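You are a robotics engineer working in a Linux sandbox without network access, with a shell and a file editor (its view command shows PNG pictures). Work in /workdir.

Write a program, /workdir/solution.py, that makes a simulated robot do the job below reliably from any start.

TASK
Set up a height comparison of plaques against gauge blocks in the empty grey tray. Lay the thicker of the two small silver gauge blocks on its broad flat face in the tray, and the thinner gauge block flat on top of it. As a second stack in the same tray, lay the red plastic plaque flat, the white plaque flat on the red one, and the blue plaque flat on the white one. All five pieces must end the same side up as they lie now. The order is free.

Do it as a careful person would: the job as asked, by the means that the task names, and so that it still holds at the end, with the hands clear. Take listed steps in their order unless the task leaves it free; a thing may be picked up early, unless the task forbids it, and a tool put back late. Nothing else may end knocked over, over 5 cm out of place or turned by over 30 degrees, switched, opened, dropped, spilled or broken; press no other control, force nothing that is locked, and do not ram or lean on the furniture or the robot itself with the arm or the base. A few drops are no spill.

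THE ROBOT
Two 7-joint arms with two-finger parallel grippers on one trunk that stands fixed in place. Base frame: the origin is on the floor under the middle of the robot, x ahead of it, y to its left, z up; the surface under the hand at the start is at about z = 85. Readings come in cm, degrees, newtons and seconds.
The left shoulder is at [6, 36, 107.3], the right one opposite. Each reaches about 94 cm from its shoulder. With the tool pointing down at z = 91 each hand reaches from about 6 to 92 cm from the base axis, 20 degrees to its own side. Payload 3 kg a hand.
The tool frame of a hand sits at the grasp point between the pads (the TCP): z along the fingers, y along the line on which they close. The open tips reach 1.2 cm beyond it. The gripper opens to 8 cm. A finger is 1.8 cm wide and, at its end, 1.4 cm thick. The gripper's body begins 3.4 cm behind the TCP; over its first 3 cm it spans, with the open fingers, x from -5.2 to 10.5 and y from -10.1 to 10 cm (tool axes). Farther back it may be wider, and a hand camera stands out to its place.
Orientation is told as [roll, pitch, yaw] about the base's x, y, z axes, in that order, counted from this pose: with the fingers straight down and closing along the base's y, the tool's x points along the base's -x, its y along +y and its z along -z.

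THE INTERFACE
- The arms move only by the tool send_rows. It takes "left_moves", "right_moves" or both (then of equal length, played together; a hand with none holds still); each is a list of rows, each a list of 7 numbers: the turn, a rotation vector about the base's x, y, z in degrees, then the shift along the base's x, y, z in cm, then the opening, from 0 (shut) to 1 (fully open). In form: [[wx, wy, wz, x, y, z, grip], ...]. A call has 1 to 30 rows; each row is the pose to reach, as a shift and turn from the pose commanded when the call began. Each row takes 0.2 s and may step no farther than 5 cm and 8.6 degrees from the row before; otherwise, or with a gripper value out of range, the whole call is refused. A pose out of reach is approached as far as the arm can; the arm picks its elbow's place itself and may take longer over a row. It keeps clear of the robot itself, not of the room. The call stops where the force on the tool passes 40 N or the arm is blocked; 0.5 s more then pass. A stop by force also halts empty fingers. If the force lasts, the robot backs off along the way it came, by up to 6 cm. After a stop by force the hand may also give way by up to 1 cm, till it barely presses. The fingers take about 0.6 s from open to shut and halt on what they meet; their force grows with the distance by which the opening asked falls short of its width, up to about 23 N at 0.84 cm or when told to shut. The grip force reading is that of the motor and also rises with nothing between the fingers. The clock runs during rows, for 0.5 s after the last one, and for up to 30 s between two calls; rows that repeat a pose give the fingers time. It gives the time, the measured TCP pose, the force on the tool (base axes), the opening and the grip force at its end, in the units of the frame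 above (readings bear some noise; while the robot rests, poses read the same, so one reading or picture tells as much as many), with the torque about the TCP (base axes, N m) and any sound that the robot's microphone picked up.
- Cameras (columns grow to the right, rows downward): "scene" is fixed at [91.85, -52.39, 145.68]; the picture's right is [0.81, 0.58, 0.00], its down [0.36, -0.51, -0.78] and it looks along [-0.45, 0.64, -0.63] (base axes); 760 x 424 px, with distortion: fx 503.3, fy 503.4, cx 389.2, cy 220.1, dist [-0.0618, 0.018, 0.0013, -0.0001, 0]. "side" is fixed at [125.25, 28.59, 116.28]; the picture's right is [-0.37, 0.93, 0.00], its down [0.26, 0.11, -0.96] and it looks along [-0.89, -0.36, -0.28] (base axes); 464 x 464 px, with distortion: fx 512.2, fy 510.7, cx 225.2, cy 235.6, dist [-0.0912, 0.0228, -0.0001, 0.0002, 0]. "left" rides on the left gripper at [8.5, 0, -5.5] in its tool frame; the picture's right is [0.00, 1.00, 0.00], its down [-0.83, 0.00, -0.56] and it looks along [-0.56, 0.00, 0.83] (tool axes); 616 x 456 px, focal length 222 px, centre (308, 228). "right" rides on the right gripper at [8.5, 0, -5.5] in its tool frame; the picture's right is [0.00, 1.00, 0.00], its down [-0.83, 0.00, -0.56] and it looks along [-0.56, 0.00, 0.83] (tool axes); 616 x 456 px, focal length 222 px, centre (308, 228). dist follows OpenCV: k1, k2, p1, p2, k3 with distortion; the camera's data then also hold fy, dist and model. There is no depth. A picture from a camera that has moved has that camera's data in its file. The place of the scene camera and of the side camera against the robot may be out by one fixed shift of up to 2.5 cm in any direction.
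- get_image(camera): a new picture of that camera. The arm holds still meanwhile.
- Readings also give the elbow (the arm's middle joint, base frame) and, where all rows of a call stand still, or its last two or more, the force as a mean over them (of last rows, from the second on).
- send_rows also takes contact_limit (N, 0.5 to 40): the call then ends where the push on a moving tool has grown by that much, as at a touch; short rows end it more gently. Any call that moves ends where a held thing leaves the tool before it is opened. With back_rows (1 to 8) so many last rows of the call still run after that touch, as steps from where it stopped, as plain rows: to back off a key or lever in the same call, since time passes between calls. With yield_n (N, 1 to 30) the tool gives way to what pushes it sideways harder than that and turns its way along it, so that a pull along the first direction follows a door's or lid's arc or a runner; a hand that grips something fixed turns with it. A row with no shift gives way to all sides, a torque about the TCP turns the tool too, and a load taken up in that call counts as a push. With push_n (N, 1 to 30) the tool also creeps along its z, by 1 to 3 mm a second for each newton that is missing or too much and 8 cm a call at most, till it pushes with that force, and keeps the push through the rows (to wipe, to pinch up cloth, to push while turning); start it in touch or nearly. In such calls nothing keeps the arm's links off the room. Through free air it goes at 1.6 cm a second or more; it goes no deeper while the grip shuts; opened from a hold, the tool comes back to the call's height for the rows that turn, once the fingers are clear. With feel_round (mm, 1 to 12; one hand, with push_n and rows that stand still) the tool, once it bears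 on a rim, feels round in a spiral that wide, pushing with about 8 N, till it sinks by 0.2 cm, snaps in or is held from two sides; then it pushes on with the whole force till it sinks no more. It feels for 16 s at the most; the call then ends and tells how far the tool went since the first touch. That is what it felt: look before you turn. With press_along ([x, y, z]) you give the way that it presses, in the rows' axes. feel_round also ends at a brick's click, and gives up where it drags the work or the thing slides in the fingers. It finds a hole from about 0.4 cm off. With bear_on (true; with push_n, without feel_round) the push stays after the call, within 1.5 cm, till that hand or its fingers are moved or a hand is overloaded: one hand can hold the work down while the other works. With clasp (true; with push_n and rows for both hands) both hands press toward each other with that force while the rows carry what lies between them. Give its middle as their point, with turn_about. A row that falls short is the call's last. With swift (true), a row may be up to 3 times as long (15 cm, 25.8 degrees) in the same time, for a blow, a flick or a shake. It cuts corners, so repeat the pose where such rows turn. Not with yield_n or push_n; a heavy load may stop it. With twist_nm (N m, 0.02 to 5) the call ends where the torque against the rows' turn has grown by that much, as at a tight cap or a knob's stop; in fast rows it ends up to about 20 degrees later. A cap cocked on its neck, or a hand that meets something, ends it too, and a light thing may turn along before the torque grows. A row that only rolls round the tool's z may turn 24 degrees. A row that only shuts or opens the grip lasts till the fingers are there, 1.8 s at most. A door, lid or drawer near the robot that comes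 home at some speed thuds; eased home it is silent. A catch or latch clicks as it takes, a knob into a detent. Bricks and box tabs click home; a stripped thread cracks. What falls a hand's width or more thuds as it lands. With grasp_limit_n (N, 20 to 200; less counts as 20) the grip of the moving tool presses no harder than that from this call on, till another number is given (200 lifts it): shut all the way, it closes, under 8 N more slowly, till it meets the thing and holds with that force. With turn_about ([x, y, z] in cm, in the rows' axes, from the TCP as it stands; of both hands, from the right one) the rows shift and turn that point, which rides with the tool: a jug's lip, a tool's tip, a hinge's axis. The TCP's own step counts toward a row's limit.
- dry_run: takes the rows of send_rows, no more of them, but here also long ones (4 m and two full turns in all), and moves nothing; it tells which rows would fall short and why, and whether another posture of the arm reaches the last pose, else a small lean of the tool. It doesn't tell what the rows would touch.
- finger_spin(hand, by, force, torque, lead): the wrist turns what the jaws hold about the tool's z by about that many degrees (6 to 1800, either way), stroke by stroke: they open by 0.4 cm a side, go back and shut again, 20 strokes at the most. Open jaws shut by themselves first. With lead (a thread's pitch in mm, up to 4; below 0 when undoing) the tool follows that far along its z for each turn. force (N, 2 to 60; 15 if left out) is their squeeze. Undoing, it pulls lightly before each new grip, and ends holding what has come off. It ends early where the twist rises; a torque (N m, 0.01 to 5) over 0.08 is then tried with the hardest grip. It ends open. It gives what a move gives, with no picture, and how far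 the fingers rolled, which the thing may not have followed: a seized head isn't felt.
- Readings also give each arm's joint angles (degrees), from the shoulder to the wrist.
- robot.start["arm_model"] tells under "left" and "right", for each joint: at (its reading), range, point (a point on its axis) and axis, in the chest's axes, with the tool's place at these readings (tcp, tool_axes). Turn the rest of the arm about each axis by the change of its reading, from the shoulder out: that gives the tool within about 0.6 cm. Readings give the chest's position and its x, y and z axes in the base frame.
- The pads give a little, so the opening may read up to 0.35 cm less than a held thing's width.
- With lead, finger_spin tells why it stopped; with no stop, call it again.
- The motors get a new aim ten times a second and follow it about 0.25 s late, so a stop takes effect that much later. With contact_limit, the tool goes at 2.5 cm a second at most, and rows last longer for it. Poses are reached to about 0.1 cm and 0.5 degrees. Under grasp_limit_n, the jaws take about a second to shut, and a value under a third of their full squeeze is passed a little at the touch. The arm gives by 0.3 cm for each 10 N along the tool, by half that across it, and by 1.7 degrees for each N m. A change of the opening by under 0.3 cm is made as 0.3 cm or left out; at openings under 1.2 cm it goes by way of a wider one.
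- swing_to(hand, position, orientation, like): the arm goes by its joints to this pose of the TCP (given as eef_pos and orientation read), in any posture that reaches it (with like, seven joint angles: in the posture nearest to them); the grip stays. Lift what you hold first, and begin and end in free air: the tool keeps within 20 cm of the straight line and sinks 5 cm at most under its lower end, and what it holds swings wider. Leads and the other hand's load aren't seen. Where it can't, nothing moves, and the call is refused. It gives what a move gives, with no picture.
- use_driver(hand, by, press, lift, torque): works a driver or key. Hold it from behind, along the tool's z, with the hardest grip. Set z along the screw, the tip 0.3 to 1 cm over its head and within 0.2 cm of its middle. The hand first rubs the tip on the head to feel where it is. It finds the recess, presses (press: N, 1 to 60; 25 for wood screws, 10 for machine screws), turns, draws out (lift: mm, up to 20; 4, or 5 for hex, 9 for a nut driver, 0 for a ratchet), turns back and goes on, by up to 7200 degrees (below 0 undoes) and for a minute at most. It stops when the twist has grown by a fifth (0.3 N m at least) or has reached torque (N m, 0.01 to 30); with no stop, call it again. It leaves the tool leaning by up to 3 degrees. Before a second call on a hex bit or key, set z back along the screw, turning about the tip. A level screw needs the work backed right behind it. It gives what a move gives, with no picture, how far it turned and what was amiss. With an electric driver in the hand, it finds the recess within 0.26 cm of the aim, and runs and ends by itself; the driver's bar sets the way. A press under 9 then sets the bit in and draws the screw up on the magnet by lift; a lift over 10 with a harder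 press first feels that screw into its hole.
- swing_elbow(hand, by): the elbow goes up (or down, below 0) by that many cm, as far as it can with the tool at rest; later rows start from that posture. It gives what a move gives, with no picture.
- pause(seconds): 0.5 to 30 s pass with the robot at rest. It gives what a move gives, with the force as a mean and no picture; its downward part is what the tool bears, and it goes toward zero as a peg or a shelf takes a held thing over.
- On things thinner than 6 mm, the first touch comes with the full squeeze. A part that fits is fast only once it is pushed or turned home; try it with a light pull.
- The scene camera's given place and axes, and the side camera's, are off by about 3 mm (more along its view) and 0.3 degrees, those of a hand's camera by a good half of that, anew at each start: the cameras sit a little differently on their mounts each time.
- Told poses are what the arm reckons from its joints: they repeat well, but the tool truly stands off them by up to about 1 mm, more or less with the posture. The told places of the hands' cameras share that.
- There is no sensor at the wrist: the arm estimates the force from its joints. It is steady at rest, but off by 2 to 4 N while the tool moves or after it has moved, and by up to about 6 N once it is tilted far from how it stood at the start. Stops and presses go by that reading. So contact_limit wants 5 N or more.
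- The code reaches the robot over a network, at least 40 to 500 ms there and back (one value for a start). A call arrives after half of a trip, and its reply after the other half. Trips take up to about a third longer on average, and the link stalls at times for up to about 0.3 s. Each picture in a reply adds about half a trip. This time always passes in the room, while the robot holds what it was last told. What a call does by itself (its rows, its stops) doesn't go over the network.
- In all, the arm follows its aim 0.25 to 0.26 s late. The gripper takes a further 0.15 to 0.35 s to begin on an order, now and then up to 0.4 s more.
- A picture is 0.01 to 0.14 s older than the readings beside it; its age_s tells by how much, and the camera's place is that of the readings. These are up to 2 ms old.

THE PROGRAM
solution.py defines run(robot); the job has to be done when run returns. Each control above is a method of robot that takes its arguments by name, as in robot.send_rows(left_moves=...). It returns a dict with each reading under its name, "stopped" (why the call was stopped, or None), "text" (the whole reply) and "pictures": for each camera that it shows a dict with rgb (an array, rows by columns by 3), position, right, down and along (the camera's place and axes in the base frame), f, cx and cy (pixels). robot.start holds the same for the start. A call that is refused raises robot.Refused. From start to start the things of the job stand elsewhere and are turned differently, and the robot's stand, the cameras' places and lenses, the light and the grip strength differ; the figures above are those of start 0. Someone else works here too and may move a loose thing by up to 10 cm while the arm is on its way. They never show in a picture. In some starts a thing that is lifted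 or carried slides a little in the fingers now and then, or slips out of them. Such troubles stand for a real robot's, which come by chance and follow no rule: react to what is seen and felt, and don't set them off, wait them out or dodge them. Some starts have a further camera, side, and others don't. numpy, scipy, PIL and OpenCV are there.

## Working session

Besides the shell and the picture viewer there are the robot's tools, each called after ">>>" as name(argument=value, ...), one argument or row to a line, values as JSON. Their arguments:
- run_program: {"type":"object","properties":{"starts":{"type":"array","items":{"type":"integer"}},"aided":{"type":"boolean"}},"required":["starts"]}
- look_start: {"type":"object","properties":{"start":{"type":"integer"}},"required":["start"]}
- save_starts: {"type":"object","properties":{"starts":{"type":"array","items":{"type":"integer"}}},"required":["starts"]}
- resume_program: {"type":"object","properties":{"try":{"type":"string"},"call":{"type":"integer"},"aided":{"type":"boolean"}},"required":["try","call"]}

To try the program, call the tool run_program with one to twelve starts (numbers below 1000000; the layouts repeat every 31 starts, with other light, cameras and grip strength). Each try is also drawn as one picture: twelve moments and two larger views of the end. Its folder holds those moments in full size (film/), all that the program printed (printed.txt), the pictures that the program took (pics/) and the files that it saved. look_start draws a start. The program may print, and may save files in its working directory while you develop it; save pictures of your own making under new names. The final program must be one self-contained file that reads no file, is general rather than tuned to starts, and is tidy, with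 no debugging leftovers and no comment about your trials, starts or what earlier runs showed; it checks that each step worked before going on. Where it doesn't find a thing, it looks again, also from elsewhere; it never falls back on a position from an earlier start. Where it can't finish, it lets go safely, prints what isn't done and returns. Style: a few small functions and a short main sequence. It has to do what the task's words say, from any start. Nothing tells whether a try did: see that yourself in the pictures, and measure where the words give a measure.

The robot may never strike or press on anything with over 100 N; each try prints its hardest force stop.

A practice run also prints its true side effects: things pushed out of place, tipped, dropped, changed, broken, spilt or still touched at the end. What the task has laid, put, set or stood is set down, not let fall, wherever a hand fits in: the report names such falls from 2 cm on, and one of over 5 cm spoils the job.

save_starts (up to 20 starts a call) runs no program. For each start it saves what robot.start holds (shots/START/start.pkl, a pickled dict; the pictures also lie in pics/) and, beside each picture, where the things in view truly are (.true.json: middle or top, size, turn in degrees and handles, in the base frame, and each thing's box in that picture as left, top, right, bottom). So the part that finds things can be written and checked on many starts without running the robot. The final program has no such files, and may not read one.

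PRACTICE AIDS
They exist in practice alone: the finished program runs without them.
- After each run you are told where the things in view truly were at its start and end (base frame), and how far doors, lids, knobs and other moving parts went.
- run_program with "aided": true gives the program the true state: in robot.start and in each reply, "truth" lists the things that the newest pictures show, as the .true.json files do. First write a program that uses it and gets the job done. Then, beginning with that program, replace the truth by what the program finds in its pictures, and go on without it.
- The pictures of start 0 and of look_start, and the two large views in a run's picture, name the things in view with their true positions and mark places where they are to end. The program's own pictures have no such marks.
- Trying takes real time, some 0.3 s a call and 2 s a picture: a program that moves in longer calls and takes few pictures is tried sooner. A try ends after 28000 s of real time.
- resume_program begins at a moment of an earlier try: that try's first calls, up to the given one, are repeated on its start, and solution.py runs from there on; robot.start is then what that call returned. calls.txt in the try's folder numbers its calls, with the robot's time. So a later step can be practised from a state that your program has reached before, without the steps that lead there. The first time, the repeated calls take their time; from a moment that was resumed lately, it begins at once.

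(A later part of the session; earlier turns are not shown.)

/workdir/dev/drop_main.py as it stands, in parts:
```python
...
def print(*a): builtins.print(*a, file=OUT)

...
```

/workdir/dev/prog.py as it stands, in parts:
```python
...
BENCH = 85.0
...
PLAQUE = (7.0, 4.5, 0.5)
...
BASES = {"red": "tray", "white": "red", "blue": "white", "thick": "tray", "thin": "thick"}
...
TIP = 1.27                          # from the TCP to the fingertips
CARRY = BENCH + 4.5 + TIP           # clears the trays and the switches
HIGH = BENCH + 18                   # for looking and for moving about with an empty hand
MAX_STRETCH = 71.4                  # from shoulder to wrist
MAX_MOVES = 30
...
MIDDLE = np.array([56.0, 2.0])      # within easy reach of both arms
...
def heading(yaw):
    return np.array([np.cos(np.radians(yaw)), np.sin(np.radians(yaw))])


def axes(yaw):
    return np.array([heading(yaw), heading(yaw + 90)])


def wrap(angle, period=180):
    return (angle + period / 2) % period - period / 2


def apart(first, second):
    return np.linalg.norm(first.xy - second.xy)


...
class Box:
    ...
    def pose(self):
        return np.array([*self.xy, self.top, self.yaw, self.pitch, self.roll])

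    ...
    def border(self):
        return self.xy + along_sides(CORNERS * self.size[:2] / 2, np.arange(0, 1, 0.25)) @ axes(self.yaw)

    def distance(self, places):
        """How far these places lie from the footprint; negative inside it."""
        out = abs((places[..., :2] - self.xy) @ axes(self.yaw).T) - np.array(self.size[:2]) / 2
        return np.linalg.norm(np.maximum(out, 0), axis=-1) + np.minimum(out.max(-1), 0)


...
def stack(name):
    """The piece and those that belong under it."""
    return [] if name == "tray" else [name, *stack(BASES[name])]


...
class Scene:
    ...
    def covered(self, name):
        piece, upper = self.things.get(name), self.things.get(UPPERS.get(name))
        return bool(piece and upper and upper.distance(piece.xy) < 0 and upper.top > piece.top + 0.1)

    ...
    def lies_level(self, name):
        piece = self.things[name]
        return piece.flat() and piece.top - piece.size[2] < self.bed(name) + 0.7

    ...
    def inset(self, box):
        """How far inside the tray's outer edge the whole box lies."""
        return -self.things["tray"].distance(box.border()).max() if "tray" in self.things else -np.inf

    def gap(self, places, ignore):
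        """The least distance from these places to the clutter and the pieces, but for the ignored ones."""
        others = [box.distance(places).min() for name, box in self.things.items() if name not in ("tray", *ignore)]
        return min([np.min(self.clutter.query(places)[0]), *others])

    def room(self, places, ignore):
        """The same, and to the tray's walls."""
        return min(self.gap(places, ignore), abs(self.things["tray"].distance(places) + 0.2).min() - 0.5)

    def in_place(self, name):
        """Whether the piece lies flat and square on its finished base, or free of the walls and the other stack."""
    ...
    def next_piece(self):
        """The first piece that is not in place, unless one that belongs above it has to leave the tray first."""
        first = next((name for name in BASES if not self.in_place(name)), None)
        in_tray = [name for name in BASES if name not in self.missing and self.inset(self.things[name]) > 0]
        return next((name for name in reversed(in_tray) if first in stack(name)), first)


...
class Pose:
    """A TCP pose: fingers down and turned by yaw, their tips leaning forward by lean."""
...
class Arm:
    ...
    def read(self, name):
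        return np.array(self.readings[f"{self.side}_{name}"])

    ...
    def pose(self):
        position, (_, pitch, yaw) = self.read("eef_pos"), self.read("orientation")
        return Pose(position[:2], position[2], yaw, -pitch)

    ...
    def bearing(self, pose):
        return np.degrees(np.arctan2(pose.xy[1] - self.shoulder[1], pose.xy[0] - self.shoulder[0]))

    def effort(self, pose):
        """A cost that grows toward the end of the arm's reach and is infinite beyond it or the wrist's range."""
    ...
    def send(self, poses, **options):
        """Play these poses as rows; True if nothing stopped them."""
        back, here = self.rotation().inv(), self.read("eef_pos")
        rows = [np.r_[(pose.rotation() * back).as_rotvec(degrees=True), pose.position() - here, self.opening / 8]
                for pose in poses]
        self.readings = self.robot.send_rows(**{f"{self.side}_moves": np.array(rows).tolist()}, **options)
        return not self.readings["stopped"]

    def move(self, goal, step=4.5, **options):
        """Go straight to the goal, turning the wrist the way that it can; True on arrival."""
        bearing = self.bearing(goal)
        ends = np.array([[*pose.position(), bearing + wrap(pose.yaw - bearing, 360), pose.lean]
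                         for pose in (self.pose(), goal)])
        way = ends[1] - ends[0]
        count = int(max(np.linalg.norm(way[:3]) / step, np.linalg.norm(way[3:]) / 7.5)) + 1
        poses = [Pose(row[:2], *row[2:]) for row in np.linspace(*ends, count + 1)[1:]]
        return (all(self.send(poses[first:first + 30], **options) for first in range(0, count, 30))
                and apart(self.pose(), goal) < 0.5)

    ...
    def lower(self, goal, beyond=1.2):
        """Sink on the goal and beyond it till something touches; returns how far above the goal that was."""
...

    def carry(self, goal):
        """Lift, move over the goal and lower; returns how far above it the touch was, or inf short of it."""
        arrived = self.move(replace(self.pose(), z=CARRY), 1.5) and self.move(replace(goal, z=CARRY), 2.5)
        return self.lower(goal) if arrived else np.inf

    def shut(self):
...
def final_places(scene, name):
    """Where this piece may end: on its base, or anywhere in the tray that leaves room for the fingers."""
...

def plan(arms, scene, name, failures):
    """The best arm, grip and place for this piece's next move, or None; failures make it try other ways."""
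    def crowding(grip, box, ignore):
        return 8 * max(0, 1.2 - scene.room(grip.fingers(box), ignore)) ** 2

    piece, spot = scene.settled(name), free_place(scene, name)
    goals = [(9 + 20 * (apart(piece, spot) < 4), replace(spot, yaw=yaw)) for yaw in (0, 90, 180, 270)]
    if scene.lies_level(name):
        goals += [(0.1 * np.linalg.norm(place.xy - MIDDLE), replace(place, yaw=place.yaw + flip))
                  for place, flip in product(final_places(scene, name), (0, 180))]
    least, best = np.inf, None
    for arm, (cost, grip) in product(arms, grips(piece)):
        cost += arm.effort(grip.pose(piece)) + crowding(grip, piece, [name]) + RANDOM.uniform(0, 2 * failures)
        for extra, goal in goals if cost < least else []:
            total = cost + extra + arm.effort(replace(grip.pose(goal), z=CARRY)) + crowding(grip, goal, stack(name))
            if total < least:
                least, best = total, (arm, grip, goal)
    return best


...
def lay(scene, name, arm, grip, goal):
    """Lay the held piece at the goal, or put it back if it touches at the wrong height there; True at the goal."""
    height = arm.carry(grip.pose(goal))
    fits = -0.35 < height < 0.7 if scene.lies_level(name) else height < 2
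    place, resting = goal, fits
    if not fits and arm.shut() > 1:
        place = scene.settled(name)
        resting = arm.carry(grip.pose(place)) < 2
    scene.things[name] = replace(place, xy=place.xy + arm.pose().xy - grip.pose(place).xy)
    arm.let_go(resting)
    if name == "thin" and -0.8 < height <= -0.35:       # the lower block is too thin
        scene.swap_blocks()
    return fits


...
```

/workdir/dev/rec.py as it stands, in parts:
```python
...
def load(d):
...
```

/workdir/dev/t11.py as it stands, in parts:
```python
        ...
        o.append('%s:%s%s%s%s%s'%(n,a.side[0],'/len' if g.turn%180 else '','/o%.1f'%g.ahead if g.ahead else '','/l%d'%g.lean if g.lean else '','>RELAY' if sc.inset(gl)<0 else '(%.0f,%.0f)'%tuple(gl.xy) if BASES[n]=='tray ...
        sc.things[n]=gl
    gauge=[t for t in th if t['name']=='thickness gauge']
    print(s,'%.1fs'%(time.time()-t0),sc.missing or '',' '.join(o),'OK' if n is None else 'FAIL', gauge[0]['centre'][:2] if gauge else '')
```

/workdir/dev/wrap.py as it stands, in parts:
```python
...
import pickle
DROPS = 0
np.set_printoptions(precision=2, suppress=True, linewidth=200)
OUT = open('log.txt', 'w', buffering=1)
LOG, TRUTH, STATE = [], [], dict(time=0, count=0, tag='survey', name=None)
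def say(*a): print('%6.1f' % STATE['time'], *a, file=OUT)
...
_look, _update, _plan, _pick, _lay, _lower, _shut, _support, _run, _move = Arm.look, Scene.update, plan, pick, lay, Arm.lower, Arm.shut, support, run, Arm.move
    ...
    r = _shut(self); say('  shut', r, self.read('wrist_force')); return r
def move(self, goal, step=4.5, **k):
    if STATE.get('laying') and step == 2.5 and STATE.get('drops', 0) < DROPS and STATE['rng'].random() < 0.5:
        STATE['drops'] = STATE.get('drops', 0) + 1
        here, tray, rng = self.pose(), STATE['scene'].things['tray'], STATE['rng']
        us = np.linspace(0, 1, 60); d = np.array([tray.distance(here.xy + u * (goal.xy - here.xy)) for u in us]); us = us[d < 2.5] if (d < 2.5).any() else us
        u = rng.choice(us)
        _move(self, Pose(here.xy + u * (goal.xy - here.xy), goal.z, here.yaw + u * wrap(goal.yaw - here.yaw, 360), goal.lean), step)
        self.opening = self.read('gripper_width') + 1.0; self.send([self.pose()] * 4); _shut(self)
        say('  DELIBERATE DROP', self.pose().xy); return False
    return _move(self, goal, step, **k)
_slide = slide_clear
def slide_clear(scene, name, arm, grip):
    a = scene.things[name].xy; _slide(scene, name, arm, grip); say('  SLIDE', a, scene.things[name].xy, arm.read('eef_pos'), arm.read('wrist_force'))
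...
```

```bash
cd /workdir/dev && cp prog.py prog_v4.py && python3 - <<'EOF'
s=open('prog.py').read()
def rep(a,b):
    global s
    assert s.count(a)==1,(s.count(a),a)
    s=s.replace(a,b)
rep('''CARRY = BENCH + 4.5 + TIP           # clears the trays and the switches
''','''CARRY = BENCH + 4.5 + TIP           # clears the trays and the switches
LOW = BENCH + 2.9 + TIP             # just clears the tray's rim
''')
rep('''        """The same, and to the tray's walls."""
        return min(self.gap(places, ignore), abs(self.things["tray"].distance(places) + 0.2).min() - 0.5)
''','''        """The same, and to the tray's wall; negative if they lie on both sides of it."""
        outside = self.things["tray"].distance(places) + 0.2
        return min(self.gap(places, ignore), max(outside.min(), -outside.max()) - 0.5)
''')
rep('''        """The first piece that is not in place, unless one that belongs above it has to leave the tray first."""
        first = next((name for name in BASES if not self.in_place(name)), None)
        in_tray = [name for name in BASES if name not in self.missing and self.inset(self.things[name]) > 0]
        return next((name for name in reversed(in_tray) if first in stack(name)), first)
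''','''        """The topmost piece that lies wrongly in the tray, or else the first one that is not in place."""
        undone = [name for name in BASES if not self.in_place(name)]
        strays = [name for name in undone
                  if name not in self.missing and not self.covered(name) and self.inset(self.things[name]) > -2]
        return max(strays, key=lambda name: self.things[name].top, default=undone[0] if undone else None)
''')
rep('''    def carry(self, goal):
        """Lift, move over the goal and lower; returns how far above it the touch was, or inf short of it."""
        arrived = self.move(replace(self.pose(), z=CARRY), 1.5) and self.move(replace(goal, z=CARRY), 2.5)
        return self.lower(goal) if arrived else np.inf
''','''    def carry(self, goal, height=CARRY):
        """Lift, turn, move over the goal and lower; returns how far above it the touch was, or inf short of it."""
        turned = replace(goal, xy=(2 * self.pose().xy + goal.xy) / 3)
        way = (self.pose(), 1.5), (turned, 2.5), (goal, 2.5)
        return self.lower(goal) if all(self.move(replace(pose, z=height), step) for pose, step in way) else np.inf
''')
rep('''def plan(arms, scene, name, failures):''','''def hazard(scene, name, place):
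    """A cost for carrying a heavy block sideways over the rim, where it could turn over, or over the plaques."""
    way = np.linspace(scene.things[name].xy, place.xy, 20)
    sideways = abs(heading(place.yaw + 90) @ (way[-1] - way[0])) / max(apart(scene.things[name], place), 5)
    return 0 if place.size == PLAQUE else 4 * sideways ** 2 + 2 * (scene.gap(way[10:], stack(name)) < 1.5)


def plan(arms, scene, name, failures):''')
rep('''        goals += [(0.1 * np.linalg.norm(place.xy - MIDDLE), replace(place, yaw=place.yaw + flip))
                  for place, flip in product(final_places(scene, name), (0, 180))]
''','''        for place in final_places(scene, name):
            cost = 0.1 * np.linalg.norm(place.xy - MIDDLE) + hazard(scene, name, place) * (name == "thick")
            goals += [(cost, replace(place, yaw=place.yaw + flip)) for flip in (0, 180)]
''')
rep('''    height = arm.carry(grip.pose(goal))
''','''    height = arm.carry(grip.pose(goal), LOW if goal.size != PLAQUE and scene.lies_level(name) else CARRY)
''')
rep('''    return 0 if place.size == PLAQUE else 4 * sideways''','''    return 4 * sideways''')
open('prog.py','w').write(s)
t=open('t11.py').read()
t=t.replace("""        sc.things[n]=gl
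""","""        if n in('thick','thin') and sc.inset(gl)>0:
            way=np.linspace(sc.things[n].xy,gl.xy,200); d=sc.things['tray'].distance(way); i=np.argmax(d<0); T=sc.things['tray']
            loc=abs((way[i]-T.xy)@axes(T.yaw).T)-np.array(T.size[:2])/2; ny=T.yaw+90*np.argmax(loc)
            o.append('[u%.2f ang%.0f over%.1f]'%(i/200,abs(wrap(gl.yaw-ny)),sc.things['blue'].distance(way).min()))
        sc.things[n]=gl
""").replace(",'OK' if n is None else 'FAIL', gauge[0]['centre'][:2] if gauge else '')",",'OK' if n is None else 'FAIL')")
open('t11.py','w').write(t)
EOF
python3 t11.py
```

```text
0 0.9s  red:r(71,-6) white:l blue:l thick:r(79,-12) [u0.45 ang0 over-1.6] thin:r [u0.46 ang0 over2.1] OK
1 1.3s  red:r(71,-15) white:r/o2.0 blue:r thick:r(77,-10) [u0.72 ang0 over2.2] thin:r [u0.59 ang0 over1.3] OK
2 1.2s  red:l/o1.1(79,5) white:l/o1.1 blue:l/o1.1 thick:r/o0.5(78,-6) [u0.76 ang0 over5.5] thin:r/o0.5 [u0.82 ang0 over6.7] OK
3 0.8s  red:r(76,-4) white:l/o2.0 blue:r thick:l(75,3) [u0.76 ang0 over3.2] thin:l [u0.74 ang0 over2.9] OK
4 1.1s  red:l(70,-3) white:l blue:l thick:r/o0.5/l7(79,-0) [u0.61 ang90 over1.7] thin:r/o0.5/l7 [u0.53 ang0 over-2.2] OK
5 1.4s  red:r(79,-14) white:l>RELAY white:r blue:r thick:r(79,-22) [u0.67 ang90 over1.8] thin:r [u0.69 ang90 over3.2] OK
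6 1.6s  red:r(77,-11) white:l>RELAY white:r blue:r thick:r(76,-19) [u0.78 ang0 over2.3] thin:r [u0.79 ang0 over3.9] OK
7 0.7s  red:l(71,-1) white:l blue:l thick:r(68,-9) [u0.82 ang0 over4.1] thin:r [u0.78 ang0 over5.4] OK
8 0.8s  red:l(78,8) white:l blue:l thick:r/o0.5(77,-1) [u0.69 ang0 over4.0] thin:r/o0.5 [u0.68 ang0 over5.0] OK
9 1.1s  red:r(73,-7) white:l/o2.0 blue:l/o2.0 thick:r(73,-15) [u0.72 ang0 over2.6] thin:r [u0.80 ang0 over3.6] OK
10 1.3s  red:r(79,-13) white:l/o1.1>RELAY white:r blue:r/o2.0 thick:r/o0.5(79,-4) [u0.78 ang0 over5.5] thin:r/o0.5 [u0.56 ang0 over4.0] OK
11 1.2s  red:r(77,-6) white:l/o2.0/l7 blue:r/o1.1 thick:r(77,-16) [u0.57 ang90 over2.7] thin:r [u0.80 ang90 over5.6] OK
12 0.5s  red:l(70,3) white:l blue:l thick:l(76,10) [u0.56 ang0 over3.4] thin:l [u0.63 ang0 over-0.5] OK
13 0.9s  red:l(68,-8) white:l blue:l thick:r/o0.5(78,-4) [u0.68 ang90 over2.2] thin:r/o0.5 [u0.39 ang0 over-2.2] OK
14 0.6s  red:l(65,-5) white:l/len blue:l thick:r(66,-14) [u0.62 ang90 over1.7] thin:r [u0.65 ang90 over3.8] OK
15 0.9s  red:r(73,-4) white:l/o1.1 blue:l/o1.1 thick:r/o0.5(79,-9) [u0.55 ang90 over-1.8] thin:r/o-0.5 [u0.41 ang90 over0.2] OK
16 1.2s  red:r(76,-11) white:l>RELAY white:r blue:r/o1.1 thick:r(76,-22) [u0.73 ang90 over3.4] thin:r [u0.72 ang90 over6.0] OK
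17 1.3s  red:r(70,-13) white:r/o1.1 blue:l/o2.0 thick:r/o0.5(80,-9) [u0.47 ang90 over1.8] thin:r/o0.5 [u0.44 ang0 over0.6] OK
18 0.6s  red:l(66,-5) white:l blue:l thick:r(74,-2) [u0.78 ang90 over2.1] thin:r [u0.34 ang0 over-0.1] OK
19 0.8s  red:r(74,-5) white:l/o1.1 blue:l/o1.1 thick:r/len(76,-12) [u0.67 ang0 over2.3] thin:r [u0.66 ang0 over3.1] OK
20 1.1s  red:l/o2.0(81,4) white:l/o1.1/l7 blue:l/o2.0 thick:r(81,-8) [u0.50 ang90 over2.8] thin:r [u0.81 ang90 over7.5] OK
21 0.7s  red:r(73,-10) white:l/o1.1/l7 blue:r thick:r(79,-17) [u0.37 ang0 over1.7] thin:r [u0.50 ang90 over4.1] OK
22 0.8s  red:r(79,-10) white:l/o1.1>RELAY white:r blue:r/len/o1.3 thick:r(78,-19) [u0.74 ang90 over2.2] thin:r [u0.79 ang90 over4.2] OK
23 0.6s  red:l(70,3) white:l blue:l thick:r(70,-8) [u0.76 ang90 over3.6] thin:r [u0.77 ang90 over6.2] OK
24 0.9s  red:r(73,-15) white:r blue:r thick:r(72,-23) [u0.78 ang0 over2.6] thin:r [u0.75 ang0 over3.5] OK
25 0.7s  red:l(70,-4) white:l blue:l thick:r(77,-8) [u0.52 ang0 over-2.0] thin:r [u0.38 ang90 over1.7] OK
26 0.6s  red:l(70,-5) white:l blue:l thick:r(69,-13) [u0.73 ang90 over1.4] thin:r [u0.81 ang90 over3.4] OK
27 0.9s  red:l/o2.0(80,5) white:l/o2.0 blue:l/o2.0 thick:r(79,-7) [u0.60 ang90 over4.4] thin:r [u0.80 ang90 over8.3] OK
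28 1.2s  red:r(74,-11) white:l>RELAY white:r blue:r thick:r(74,-22) [u0.66 ang90 over3.1] thin:r [u0.61 ang90 over4.7] OK
29 0.6s  red:l(73,-1) white:l blue:l thick:l(74,7) [u0.80 ang0 over4.3] thin:l [u0.81 ang0 over3.3] OK
30 0.8s  red:r(79,-13) white:r/o2.0/l7 blue:r thick:r(79,-21) [u0.67 ang0 over2.6] thin:r [u0.76 ang0 over4.2] OK
```

```bash
cd /workdir/dev && python3 - <<'EOF'
s=open('prog.py').read()
def rep(a,b):
    global s
    assert s.count(a)==1,(s.count(a),a)
    s=s.replace(a,b)
rep('''    def carry(self, goal, height=CARRY):
        """Lift, turn, move over the goal and lower; returns how far above it the touch was, or inf short of it."""
        turned = replace(goal, xy=(2 * self.pose().xy + goal.xy) / 3)
        way = (self.pose(), 1.5), (turned, 2.5), (goal, 2.5)
        return self.lower(goal) if all(self.move(replace(pose, z=height), step) for pose, step in way) else np.inf
''','''    def carry(self, goal, via=()):
        """Lift, move over the goal and lower; returns how far above it the touch was, or inf short of it."""
        height = LOW if via else CARRY
        via = [replace(pose, yaw=self.bearing(pose) + wrap(pose.yaw - self.bearing(pose))) for pose in via]
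        arrived = (self.move(replace(self.pose(), z=height), 1.5)
                   and all(self.move(replace(pose, z=height), 2.5) for pose in (*via, goal)))
        return self.lower(goal) if arrived else np.inf
''')
i=s.index('def hazard('); j=s.index('def plan(')
s=s[:i]+'''def crossing(scene, name, place):
    """Where a block passes into the tray, low and lengthwise, so that it would not turn over if it fell on the rim."""
    tray, piece = scene.things["tray"], scene.things[name]
    if piece.size == PLAQUE or tray.distance(piece.xy) < 0 or not scene.lies_level(name):
        return []
    here, there = (np.array([piece.xy, place.xy]) - tray.xy) @ axes(tray.yaw).T
    axis = np.argmax(abs(here) - np.array(tray.size[:2]) / 2)
    yaw = tray.yaw + 90 * axis
    shifts = np.sign(here[axis]) * (tray.size[axis] / 2 + np.array([2.5, -2.5])) - there[axis]
    return [replace(place, xy=place.xy + shift * heading(yaw), yaw=yaw) for shift in shifts]


'''+s[j:]
rep('''            cost = 0.1 * np.linalg.norm(place.xy - MIDDLE) + hazard(scene, name, place) * (name == "thick")
''','''            lane = np.linspace([place, *crossing(scene, name, place)][-1].xy, place.xy)
            cost = 0.1 * np.linalg.norm(place.xy - MIDDLE) + 3 * (scene.gap(lane, stack(name)) < 2)
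''')
rep('''    height = arm.carry(grip.pose(goal), LOW if goal.size != PLAQUE and scene.lies_level(name) else CARRY)
''','''    height = arm.carry(grip.pose(goal), [grip.pose(box) for box in crossing(scene, name, goal)])
''')
rep('''    if piece.size == PLAQUE or tray.distance(piece.xy) < 0 or not scene.lies_level(name):
''','''    if piece.size == PLAQUE or not tray.distance(place.xy) < 0 < tray.distance(piece.xy):
''')
open('prog.py','w').write(s)
t=open('t11.py').read()
i=t.index("            way=np.linspace"); j=t.index("        sc.things[n]=gl")
t=t[:i]+"""            C=crossing(sc,n,gl); pts=[sc.things[n].xy]+[c.xy for c in C]+[gl.xy]
            way=np.concatenate([np.linspace(p,q,30) for p,q in zip(pts,pts[1:])]); ef=[a.effort(replace(p,z=LOW,yaw=a.bearing(p)+wrap(p.yaw-a.bearing(p)))) for p in map(g.pose,C)]
            o.append('[rim%.1f over%.1f ef%.1f]'%(sc.things['tray'].distance(way[:30]).min(),sc.things['blue'].distance(way).min(),max(ef)))
"""+t[j:]
open('t11.py','w').write(t)
EOF
python3 t11.py
```

```text
0 0.9s  red:r(71,-6) white:l blue:l thick:r/o0.5(76,-11) [rim2.5 over1.2 ef0.0] thin:r/o0.5 [rim2.5 over1.2 ef0.0] OK
1 1.0s  red:r(71,-15) white:r/o2.0 blue:r thick:r(77,-10) [rim2.5 over4.1 ef0.0] thin:r [rim2.5 over4.1 ef0.0] OK
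2 1.0s  red:l/o1.1(79,5) white:l/o1.1 blue:l/o1.1 thick:r(78,-5) [rim2.5 over7.2 ef0.0] thin:r [rim2.5 over7.2 ef0.0] OK
3 0.7s  red:r(76,-4) white:l/o2.0 blue:r thick:l(75,3) [rim2.5 over3.2 ef0.0] thin:l [rim2.5 over3.2 ef0.0] OK
4 0.9s  red:l(70,-3) white:l blue:l thick:r/o0.5(76,-7) [rim2.5 over1.2 ef0.0] thin:r/o0.5 [rim2.5 over1.2 ef0.0] OK
5 1.2s  red:r(79,-14) white:l>RELAY white:r blue:r thick:r(79,-22) [rim2.5 over5.0 ef0.0] thin:r [rim2.5 over5.0 ef0.0] OK
6 1.3s  red:r(77,-11) white:l>RELAY white:r blue:r thick:r(76,-19) [rim2.5 over4.1 ef0.0] thin:r [rim2.5 over4.1 ef0.0] OK
7 0.6s  red:l(71,-1) white:l blue:l thick:l(68,-9) [rim2.5 over5.0 ef0.0] thin:l [rim2.5 over5.0 ef0.0] OK
8 0.7s  red:l(78,8) white:l blue:l thick:r/o0.5(76,-0) [rim2.5 over5.0 ef0.3] thin:r/o0.5 [rim2.5 over5.0 ef0.3] OK
9 1.0s  red:r(73,-7) white:l/o2.0 blue:l/o2.0 thick:r(72,-15) [rim2.5 over4.1 ef0.0] thin:r [rim2.5 over4.1 ef0.0] OK
10 1.2s  red:r(79,-13) white:l/o1.1>RELAY white:r blue:r/o2.0 thick:r(78,-4) [rim2.5 over5.0 ef0.0] thin:r [rim2.5 over5.0 ef0.0] OK
11 1.2s  red:r(77,-6) white:l/o2.0/l7 blue:r/o1.1 thick:r(77,-13) [rim2.5 over4.1 ef0.0] thin:r [rim2.5 over4.1 ef0.0] OK
12 0.5s  red:l(70,3) white:l blue:l thick:r(76,-4) [rim2.5 over3.2 ef0.0] thin:r [rim2.5 over3.2 ef0.0] OK
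13 0.7s  red:l(68,-8) white:l blue:l thick:r(68,-14) [rim2.5 over3.9 ef0.0] thin:r [rim2.5 over3.9 ef0.0] OK
14 0.8s  red:l(65,-5) white:l/len blue:l thick:r(66,-14) [rim2.5 over-1.3 ef0.0] thin:r [rim2.5 over6.3 ef0.0] OK
15 0.8s  red:r(73,-4) white:l/o1.1 blue:l/o1.1 thick:r/o0.5(79,-9) [rim2.5 over1.2 ef0.0] thin:r/o0.5 [rim2.5 over1.2 ef0.0] OK
16 1.1s  red:r(76,-11) white:l>RELAY white:r blue:r/o1.1 thick:r(75,-19) [rim2.5 over4.1 ef0.0] thin:r [rim2.5 over4.1 ef0.0] OK
17 1.2s  red:r(70,-13) white:r/o1.1 blue:l/o2.0 thick:r(77,-10) [rim2.5 over4.1 ef0.0] thin:r [rim2.5 over-1.0 ef0.0] OK
18 0.5s  red:l(66,-5) white:l blue:l thick:r(74,-2) [rim2.5 over4.1 ef0.2] thin:r [rim2.5 over-1.0 ef0.0] OK
19 0.7s  red:r(74,-5) white:l/o1.1 blue:l/o1.1 thick:r/len(76,-12) [rim2.5 over4.3 ef0.0] thin:r [rim2.5 over4.3 ef0.0] OK
20 1.2s  red:l/o2.0(81,4) white:l/o1.1/l7 blue:l/o2.0 thick:r/o1.0(81,-8) [rim2.5 over6.4 ef1.4] thin:r/o1.0 [rim2.5 over9.9 ef1.4] OK
21 0.8s  red:r(73,-10) white:l/o1.1/l7 blue:r thick:r/o0.5(76,-16) [rim2.5 over1.2 ef0.0] thin:r/o0.5 [rim2.5 over1.2 ef0.0] OK
22 0.8s  red:r(79,-10) white:l/o1.1>RELAY white:r blue:r/len/o1.3 thick:r(78,-19) [rim2.5 over5.0 ef0.0] thin:r [rim2.5 over5.0 ef0.0] OK
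23 0.6s  red:l(70,3) white:l blue:l thick:l(70,-5) [rim2.5 over4.1 ef0.0] thin:l [rim2.5 over4.1 ef0.0] OK
24 0.8s  red:r(73,-15) white:r blue:r thick:r(71,-23) [rim2.5 over4.1 ef0.0] thin:r [rim2.5 over4.1 ef0.0] OK
25 0.8s  red:l(70,-4) white:l blue:l thick:r/o0.5(73,-10) [rim2.5 over1.3 ef0.0] thin:r/o0.5 [rim2.5 over1.3 ef0.0] OK
26 0.6s  red:l(70,-5) white:l blue:l thick:r(69,-13) [rim2.5 over4.1 ef0.0] thin:r [rim2.5 over4.1 ef0.0] OK
27 1.0s  red:l/o2.0(80,5) white:l/o2.0 blue:l/o2.0 thick:r(79,-7) [rim2.5 over7.7 ef0.0] thin:r [rim2.5 over9.4 ef0.0] OK
28 1.3s  red:r(74,-11) white:l>RELAY white:r blue:r thick:r(73,-19) [rim2.5 over4.1 ef0.0] thin:r [rim2.5 over4.1 ef0.0] OK
29 0.6s  red:l(73,-1) white:l blue:l thick:l(73,7) [rim2.5 over4.1 ef0.0] thin:l [rim2.5 over4.1 ef0.0] OK
30 0.9s  red:r(79,-13) white:r/o2.0/l7 blue:r thick:r(78,-21) [rim2.5 over4.1 ef0.0] thin:r [rim2.5 over4.1 ef0.0] OK
```

```bash
cd /workdir/dev && python3 - <<'EOF'
s=open('prog.py').read()
i=s.index('def crossing('); j=s.index('def plan(')
s=s[:i]+'''def crossing(scene, name, place):
    """Where a block passes the tray's near wall, low and lengthwise, so that a fall there would not turn it over."""
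    tray, piece = scene.things["tray"], scene.things[name]
    yaw = wrap(tray.yaw, 90)
    here, there = np.array([piece.xy, place.xy]) @ heading(yaw) - (tray.border() @ heading(yaw)).min()
    if piece.size == PLAQUE or here > 0 or scene.inset(place) < 0:
        return []
    return [replace(place, xy=place.xy + (beyond - there) * heading(yaw), yaw=yaw) for beyond in (-2.5, 2.5)]


'''+s[j:]
a='''3 * (scene.gap(lane, stack(name)) < 2)'''
assert a in s
s=s.replace(a,'''3 * (scene.gap(lane, stack(name)) < 1.1)''')
open('prog.py','w').write(s)
EOF
sed -i 's/max(ef)/max(ef,default=-1)/' t11.py; python3 t11.py | sed 's/red.*thick/thick/' ; awk 'length>120{print FILENAME": "FNR": "length}' prog.py
```

```text
0 0.8s  thick:r/o0.5(76,-11) [rim2.5 over1.2 ef0.0] thin:r/o0.5 [rim2.5 over1.2 ef0.0] OK
1 1.1s  thick:r(73,-21) [rim1.8 over3.9 ef0.0] thin:r [rim2.4 over3.9 ef0.0] OK
2 1.0s  thick:r(78,-5) [rim2.5 over7.2 ef0.0] thin:r [rim2.5 over7.2 ef0.0] OK
3 0.7s  thick:l(75,3) [rim2.5 over3.2 ef0.0] thin:l [rim2.5 over3.2 ef0.0] OK
4 0.8s  thick:r/o0.5(76,-7) [rim2.5 over1.2 ef0.0] thin:r/o0.5 [rim2.5 over1.2 ef0.0] OK
5 1.3s  thick:r(79,-22) [rim2.5 over5.0 ef0.0] thin:r [rim2.5 over5.0 ef0.0] OK
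6 1.3s  thick:r(76,-19) [rim2.5 over4.1 ef0.0] thin:r [rim2.5 over4.1 ef0.0] OK
7 0.6s  thick:l(68,-9) [rim2.5 over5.0 ef0.0] thin:l [rim2.5 over5.0 ef0.0] OK
8 0.7s  thick:r/o0.5(76,-0) [rim2.5 over5.0 ef0.3] thin:r/o0.5 [rim2.5 over5.0 ef0.3] OK
9 1.0s  thick:r(72,-15) [rim2.5 over4.1 ef0.0] thin:r [rim2.5 over4.1 ef0.0] OK
10 1.2s  thick:r(78,-4) [rim2.5 over5.0 ef0.0] thin:r [rim2.5 over5.0 ef0.0] OK
11 1.2s  thick:r(77,-13) [rim2.5 over4.1 ef0.0] thin:r [rim2.5 over4.1 ef0.0] OK
12 0.5s  thick:r(76,-4) [rim2.5 over3.2 ef0.0] thin:r [rim2.5 over3.2 ef0.0] OK
13 0.7s  thick:r(68,-14) [rim2.5 over3.9 ef0.0] thin:r [rim2.5 over3.9 ef0.0] OK
14 0.6s  thick:r(66,-14) [rim2.5 over6.3 ef0.0] thin:r [rim2.5 over6.3 ef0.0] OK
15 0.8s  thick:r/o0.5(79,-9) [rim2.5 over1.2 ef0.0] thin:r/o-0.5 [rim2.5 over1.2 ef0.0] OK
16 1.1s  thick:r(75,-19) [rim2.5 over4.1 ef0.0] thin:r [rim2.5 over4.1 ef0.0] OK
17 1.2s  thick:r(70,-20) [rim2.5 over3.9 ef0.0] thin:r [rim2.5 over3.9 ef0.0] OK
18 0.5s  thick:l(66,-11) [rim2.5 over3.9 ef0.0] thin:l [rim2.5 over3.9 ef0.0] OK
19 0.8s  thick:r/len(76,-12) [rim2.5 over4.3 ef0.0] thin:r [rim2.5 over4.3 ef0.0] OK
20 1.2s  thick:r/o1.0(81,-8) [rim2.5 over6.4 ef0.0] thin:r/o1.0 [rim2.5 over9.9 ef0.0] OK
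21 0.7s  thick:r/o0.5(76,-16) [rim2.5 over1.2 ef0.0] thin:r/o0.5 [rim2.5 over1.2 ef0.0] OK
22 0.9s  thick:r(78,-19) [rim2.5 over5.0 ef0.0] thin:r [rim2.5 over5.0 ef0.0] OK
23 0.6s  thick:l(70,-5) [rim2.5 over4.1 ef0.0] thin:l [rim2.5 over4.1 ef0.0] OK
24 0.9s  thick:r(71,-23) [rim2.5 over4.1 ef0.0] thin:r [rim2.5 over4.1 ef0.0] OK
25 0.7s  thick:r/o0.5(73,-10) [rim2.5 over1.2 ef0.0] thin:r/o0.5 [rim2.5 over1.2 ef0.0] OK
26 0.6s  thick:r(69,-13) [rim2.5 over4.1 ef0.0] thin:r [rim2.5 over4.1 ef0.0] OK
27 0.9s  thick:r(79,-7) [rim2.5 over7.7 ef0.0] thin:r [rim2.5 over9.4 ef0.0] OK
28 1.2s  thick:r(73,-19) [rim2.5 over4.1 ef0.0] thin:r [rim2.5 over4.1 ef0.0] OK
29 0.6s  thick:l(73,7) [rim2.5 over4.1 ef0.0] thin:l [rim2.5 over4.1 ef0.0] OK
30 0.8s  thick:r(78,-21) [rim2.5 over4.1 ef0.0] thin:r [rim2.5 over4.1 ef0.0] OK
```

```bash
cd /workdir/dev && python3 - <<'EOF'
s=open('wrap.py').read()
i=s.index('def move(self'); j=s.index('_slide = slide_clear')
s=s[:i]+'''def move(self, goal, step=4.5, **k):
    if STATE.get('laying') and STATE['name'] in WHICH and step == 2.5 and STATE.get('drops', {}).get(STATE['name'], 0) < DROPS:
        here, tray, rng = self.pose(), STATE['scene'].things['tray'], STATE['rng']
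        us = np.linspace(0, 1, 60); d = np.array([tray.distance(here.xy + u * (goal.xy - here.xy)) for u in us])
        if d[0] > 0 > d[-1] and rng.random() < CHANCE:
            drops = STATE.setdefault('drops', {}); drops[STATE['name']] = drops.get(STATE['name'], 0) + 1
            u = rng.choice(us[(d < 1.8) & (d > DEEP)])
            _move(self, Pose(here.xy + u * (goal.xy - here.xy), goal.z, here.yaw + u * wrap(goal.yaw - here.yaw, 360), goal.lean), step)
            self.opening = self.read('gripper_width') + 1.0; self.send([self.pose()] * 4); _shut(self)
            say('  DELIBERATE DROP %.1f' % tray.distance(self.pose().xy)); return False
    return _move(self, goal, step, **k)
'''+s[j:]
s=s.replace("DROPS = 0\n","DROPS = 0\nWHICH, CHANCE, DEEP = ('thick', 'thin'), 1.0, -2.0\n")
open('wrap.py','w').write(s)
EOF
sed 's/^DROPS = 0/DROPS = 1/' wrap.py | cat prog.py - > ../solution.py
cat > ends.py <<'EOF'
import sys,pickle,glob,numpy as np
for d in sorted(sum((glob.glob('../runs/'+a+'*') for a in sys.argv[1:]),[])):
    L=pickle.load(open(d+'/log.pkl','rb')); T={}
    for l in L[-8:]:
        for t in l['truth']:
            if t['name'] in('gauge block','test plaque'): T[(t['name'][:5],t['size'][2],round(t['centre'][2],1),round(t['centre'][0]))]=t
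    print(d[8:],' '.join('%s%.1f(%.1f,%.1f,%.1f)t%d'%(k[0][0],k[1],*t['centre'],t['tilt']) for k,t in sorted(T.items())))
EOF
```

```text
(no output)
```

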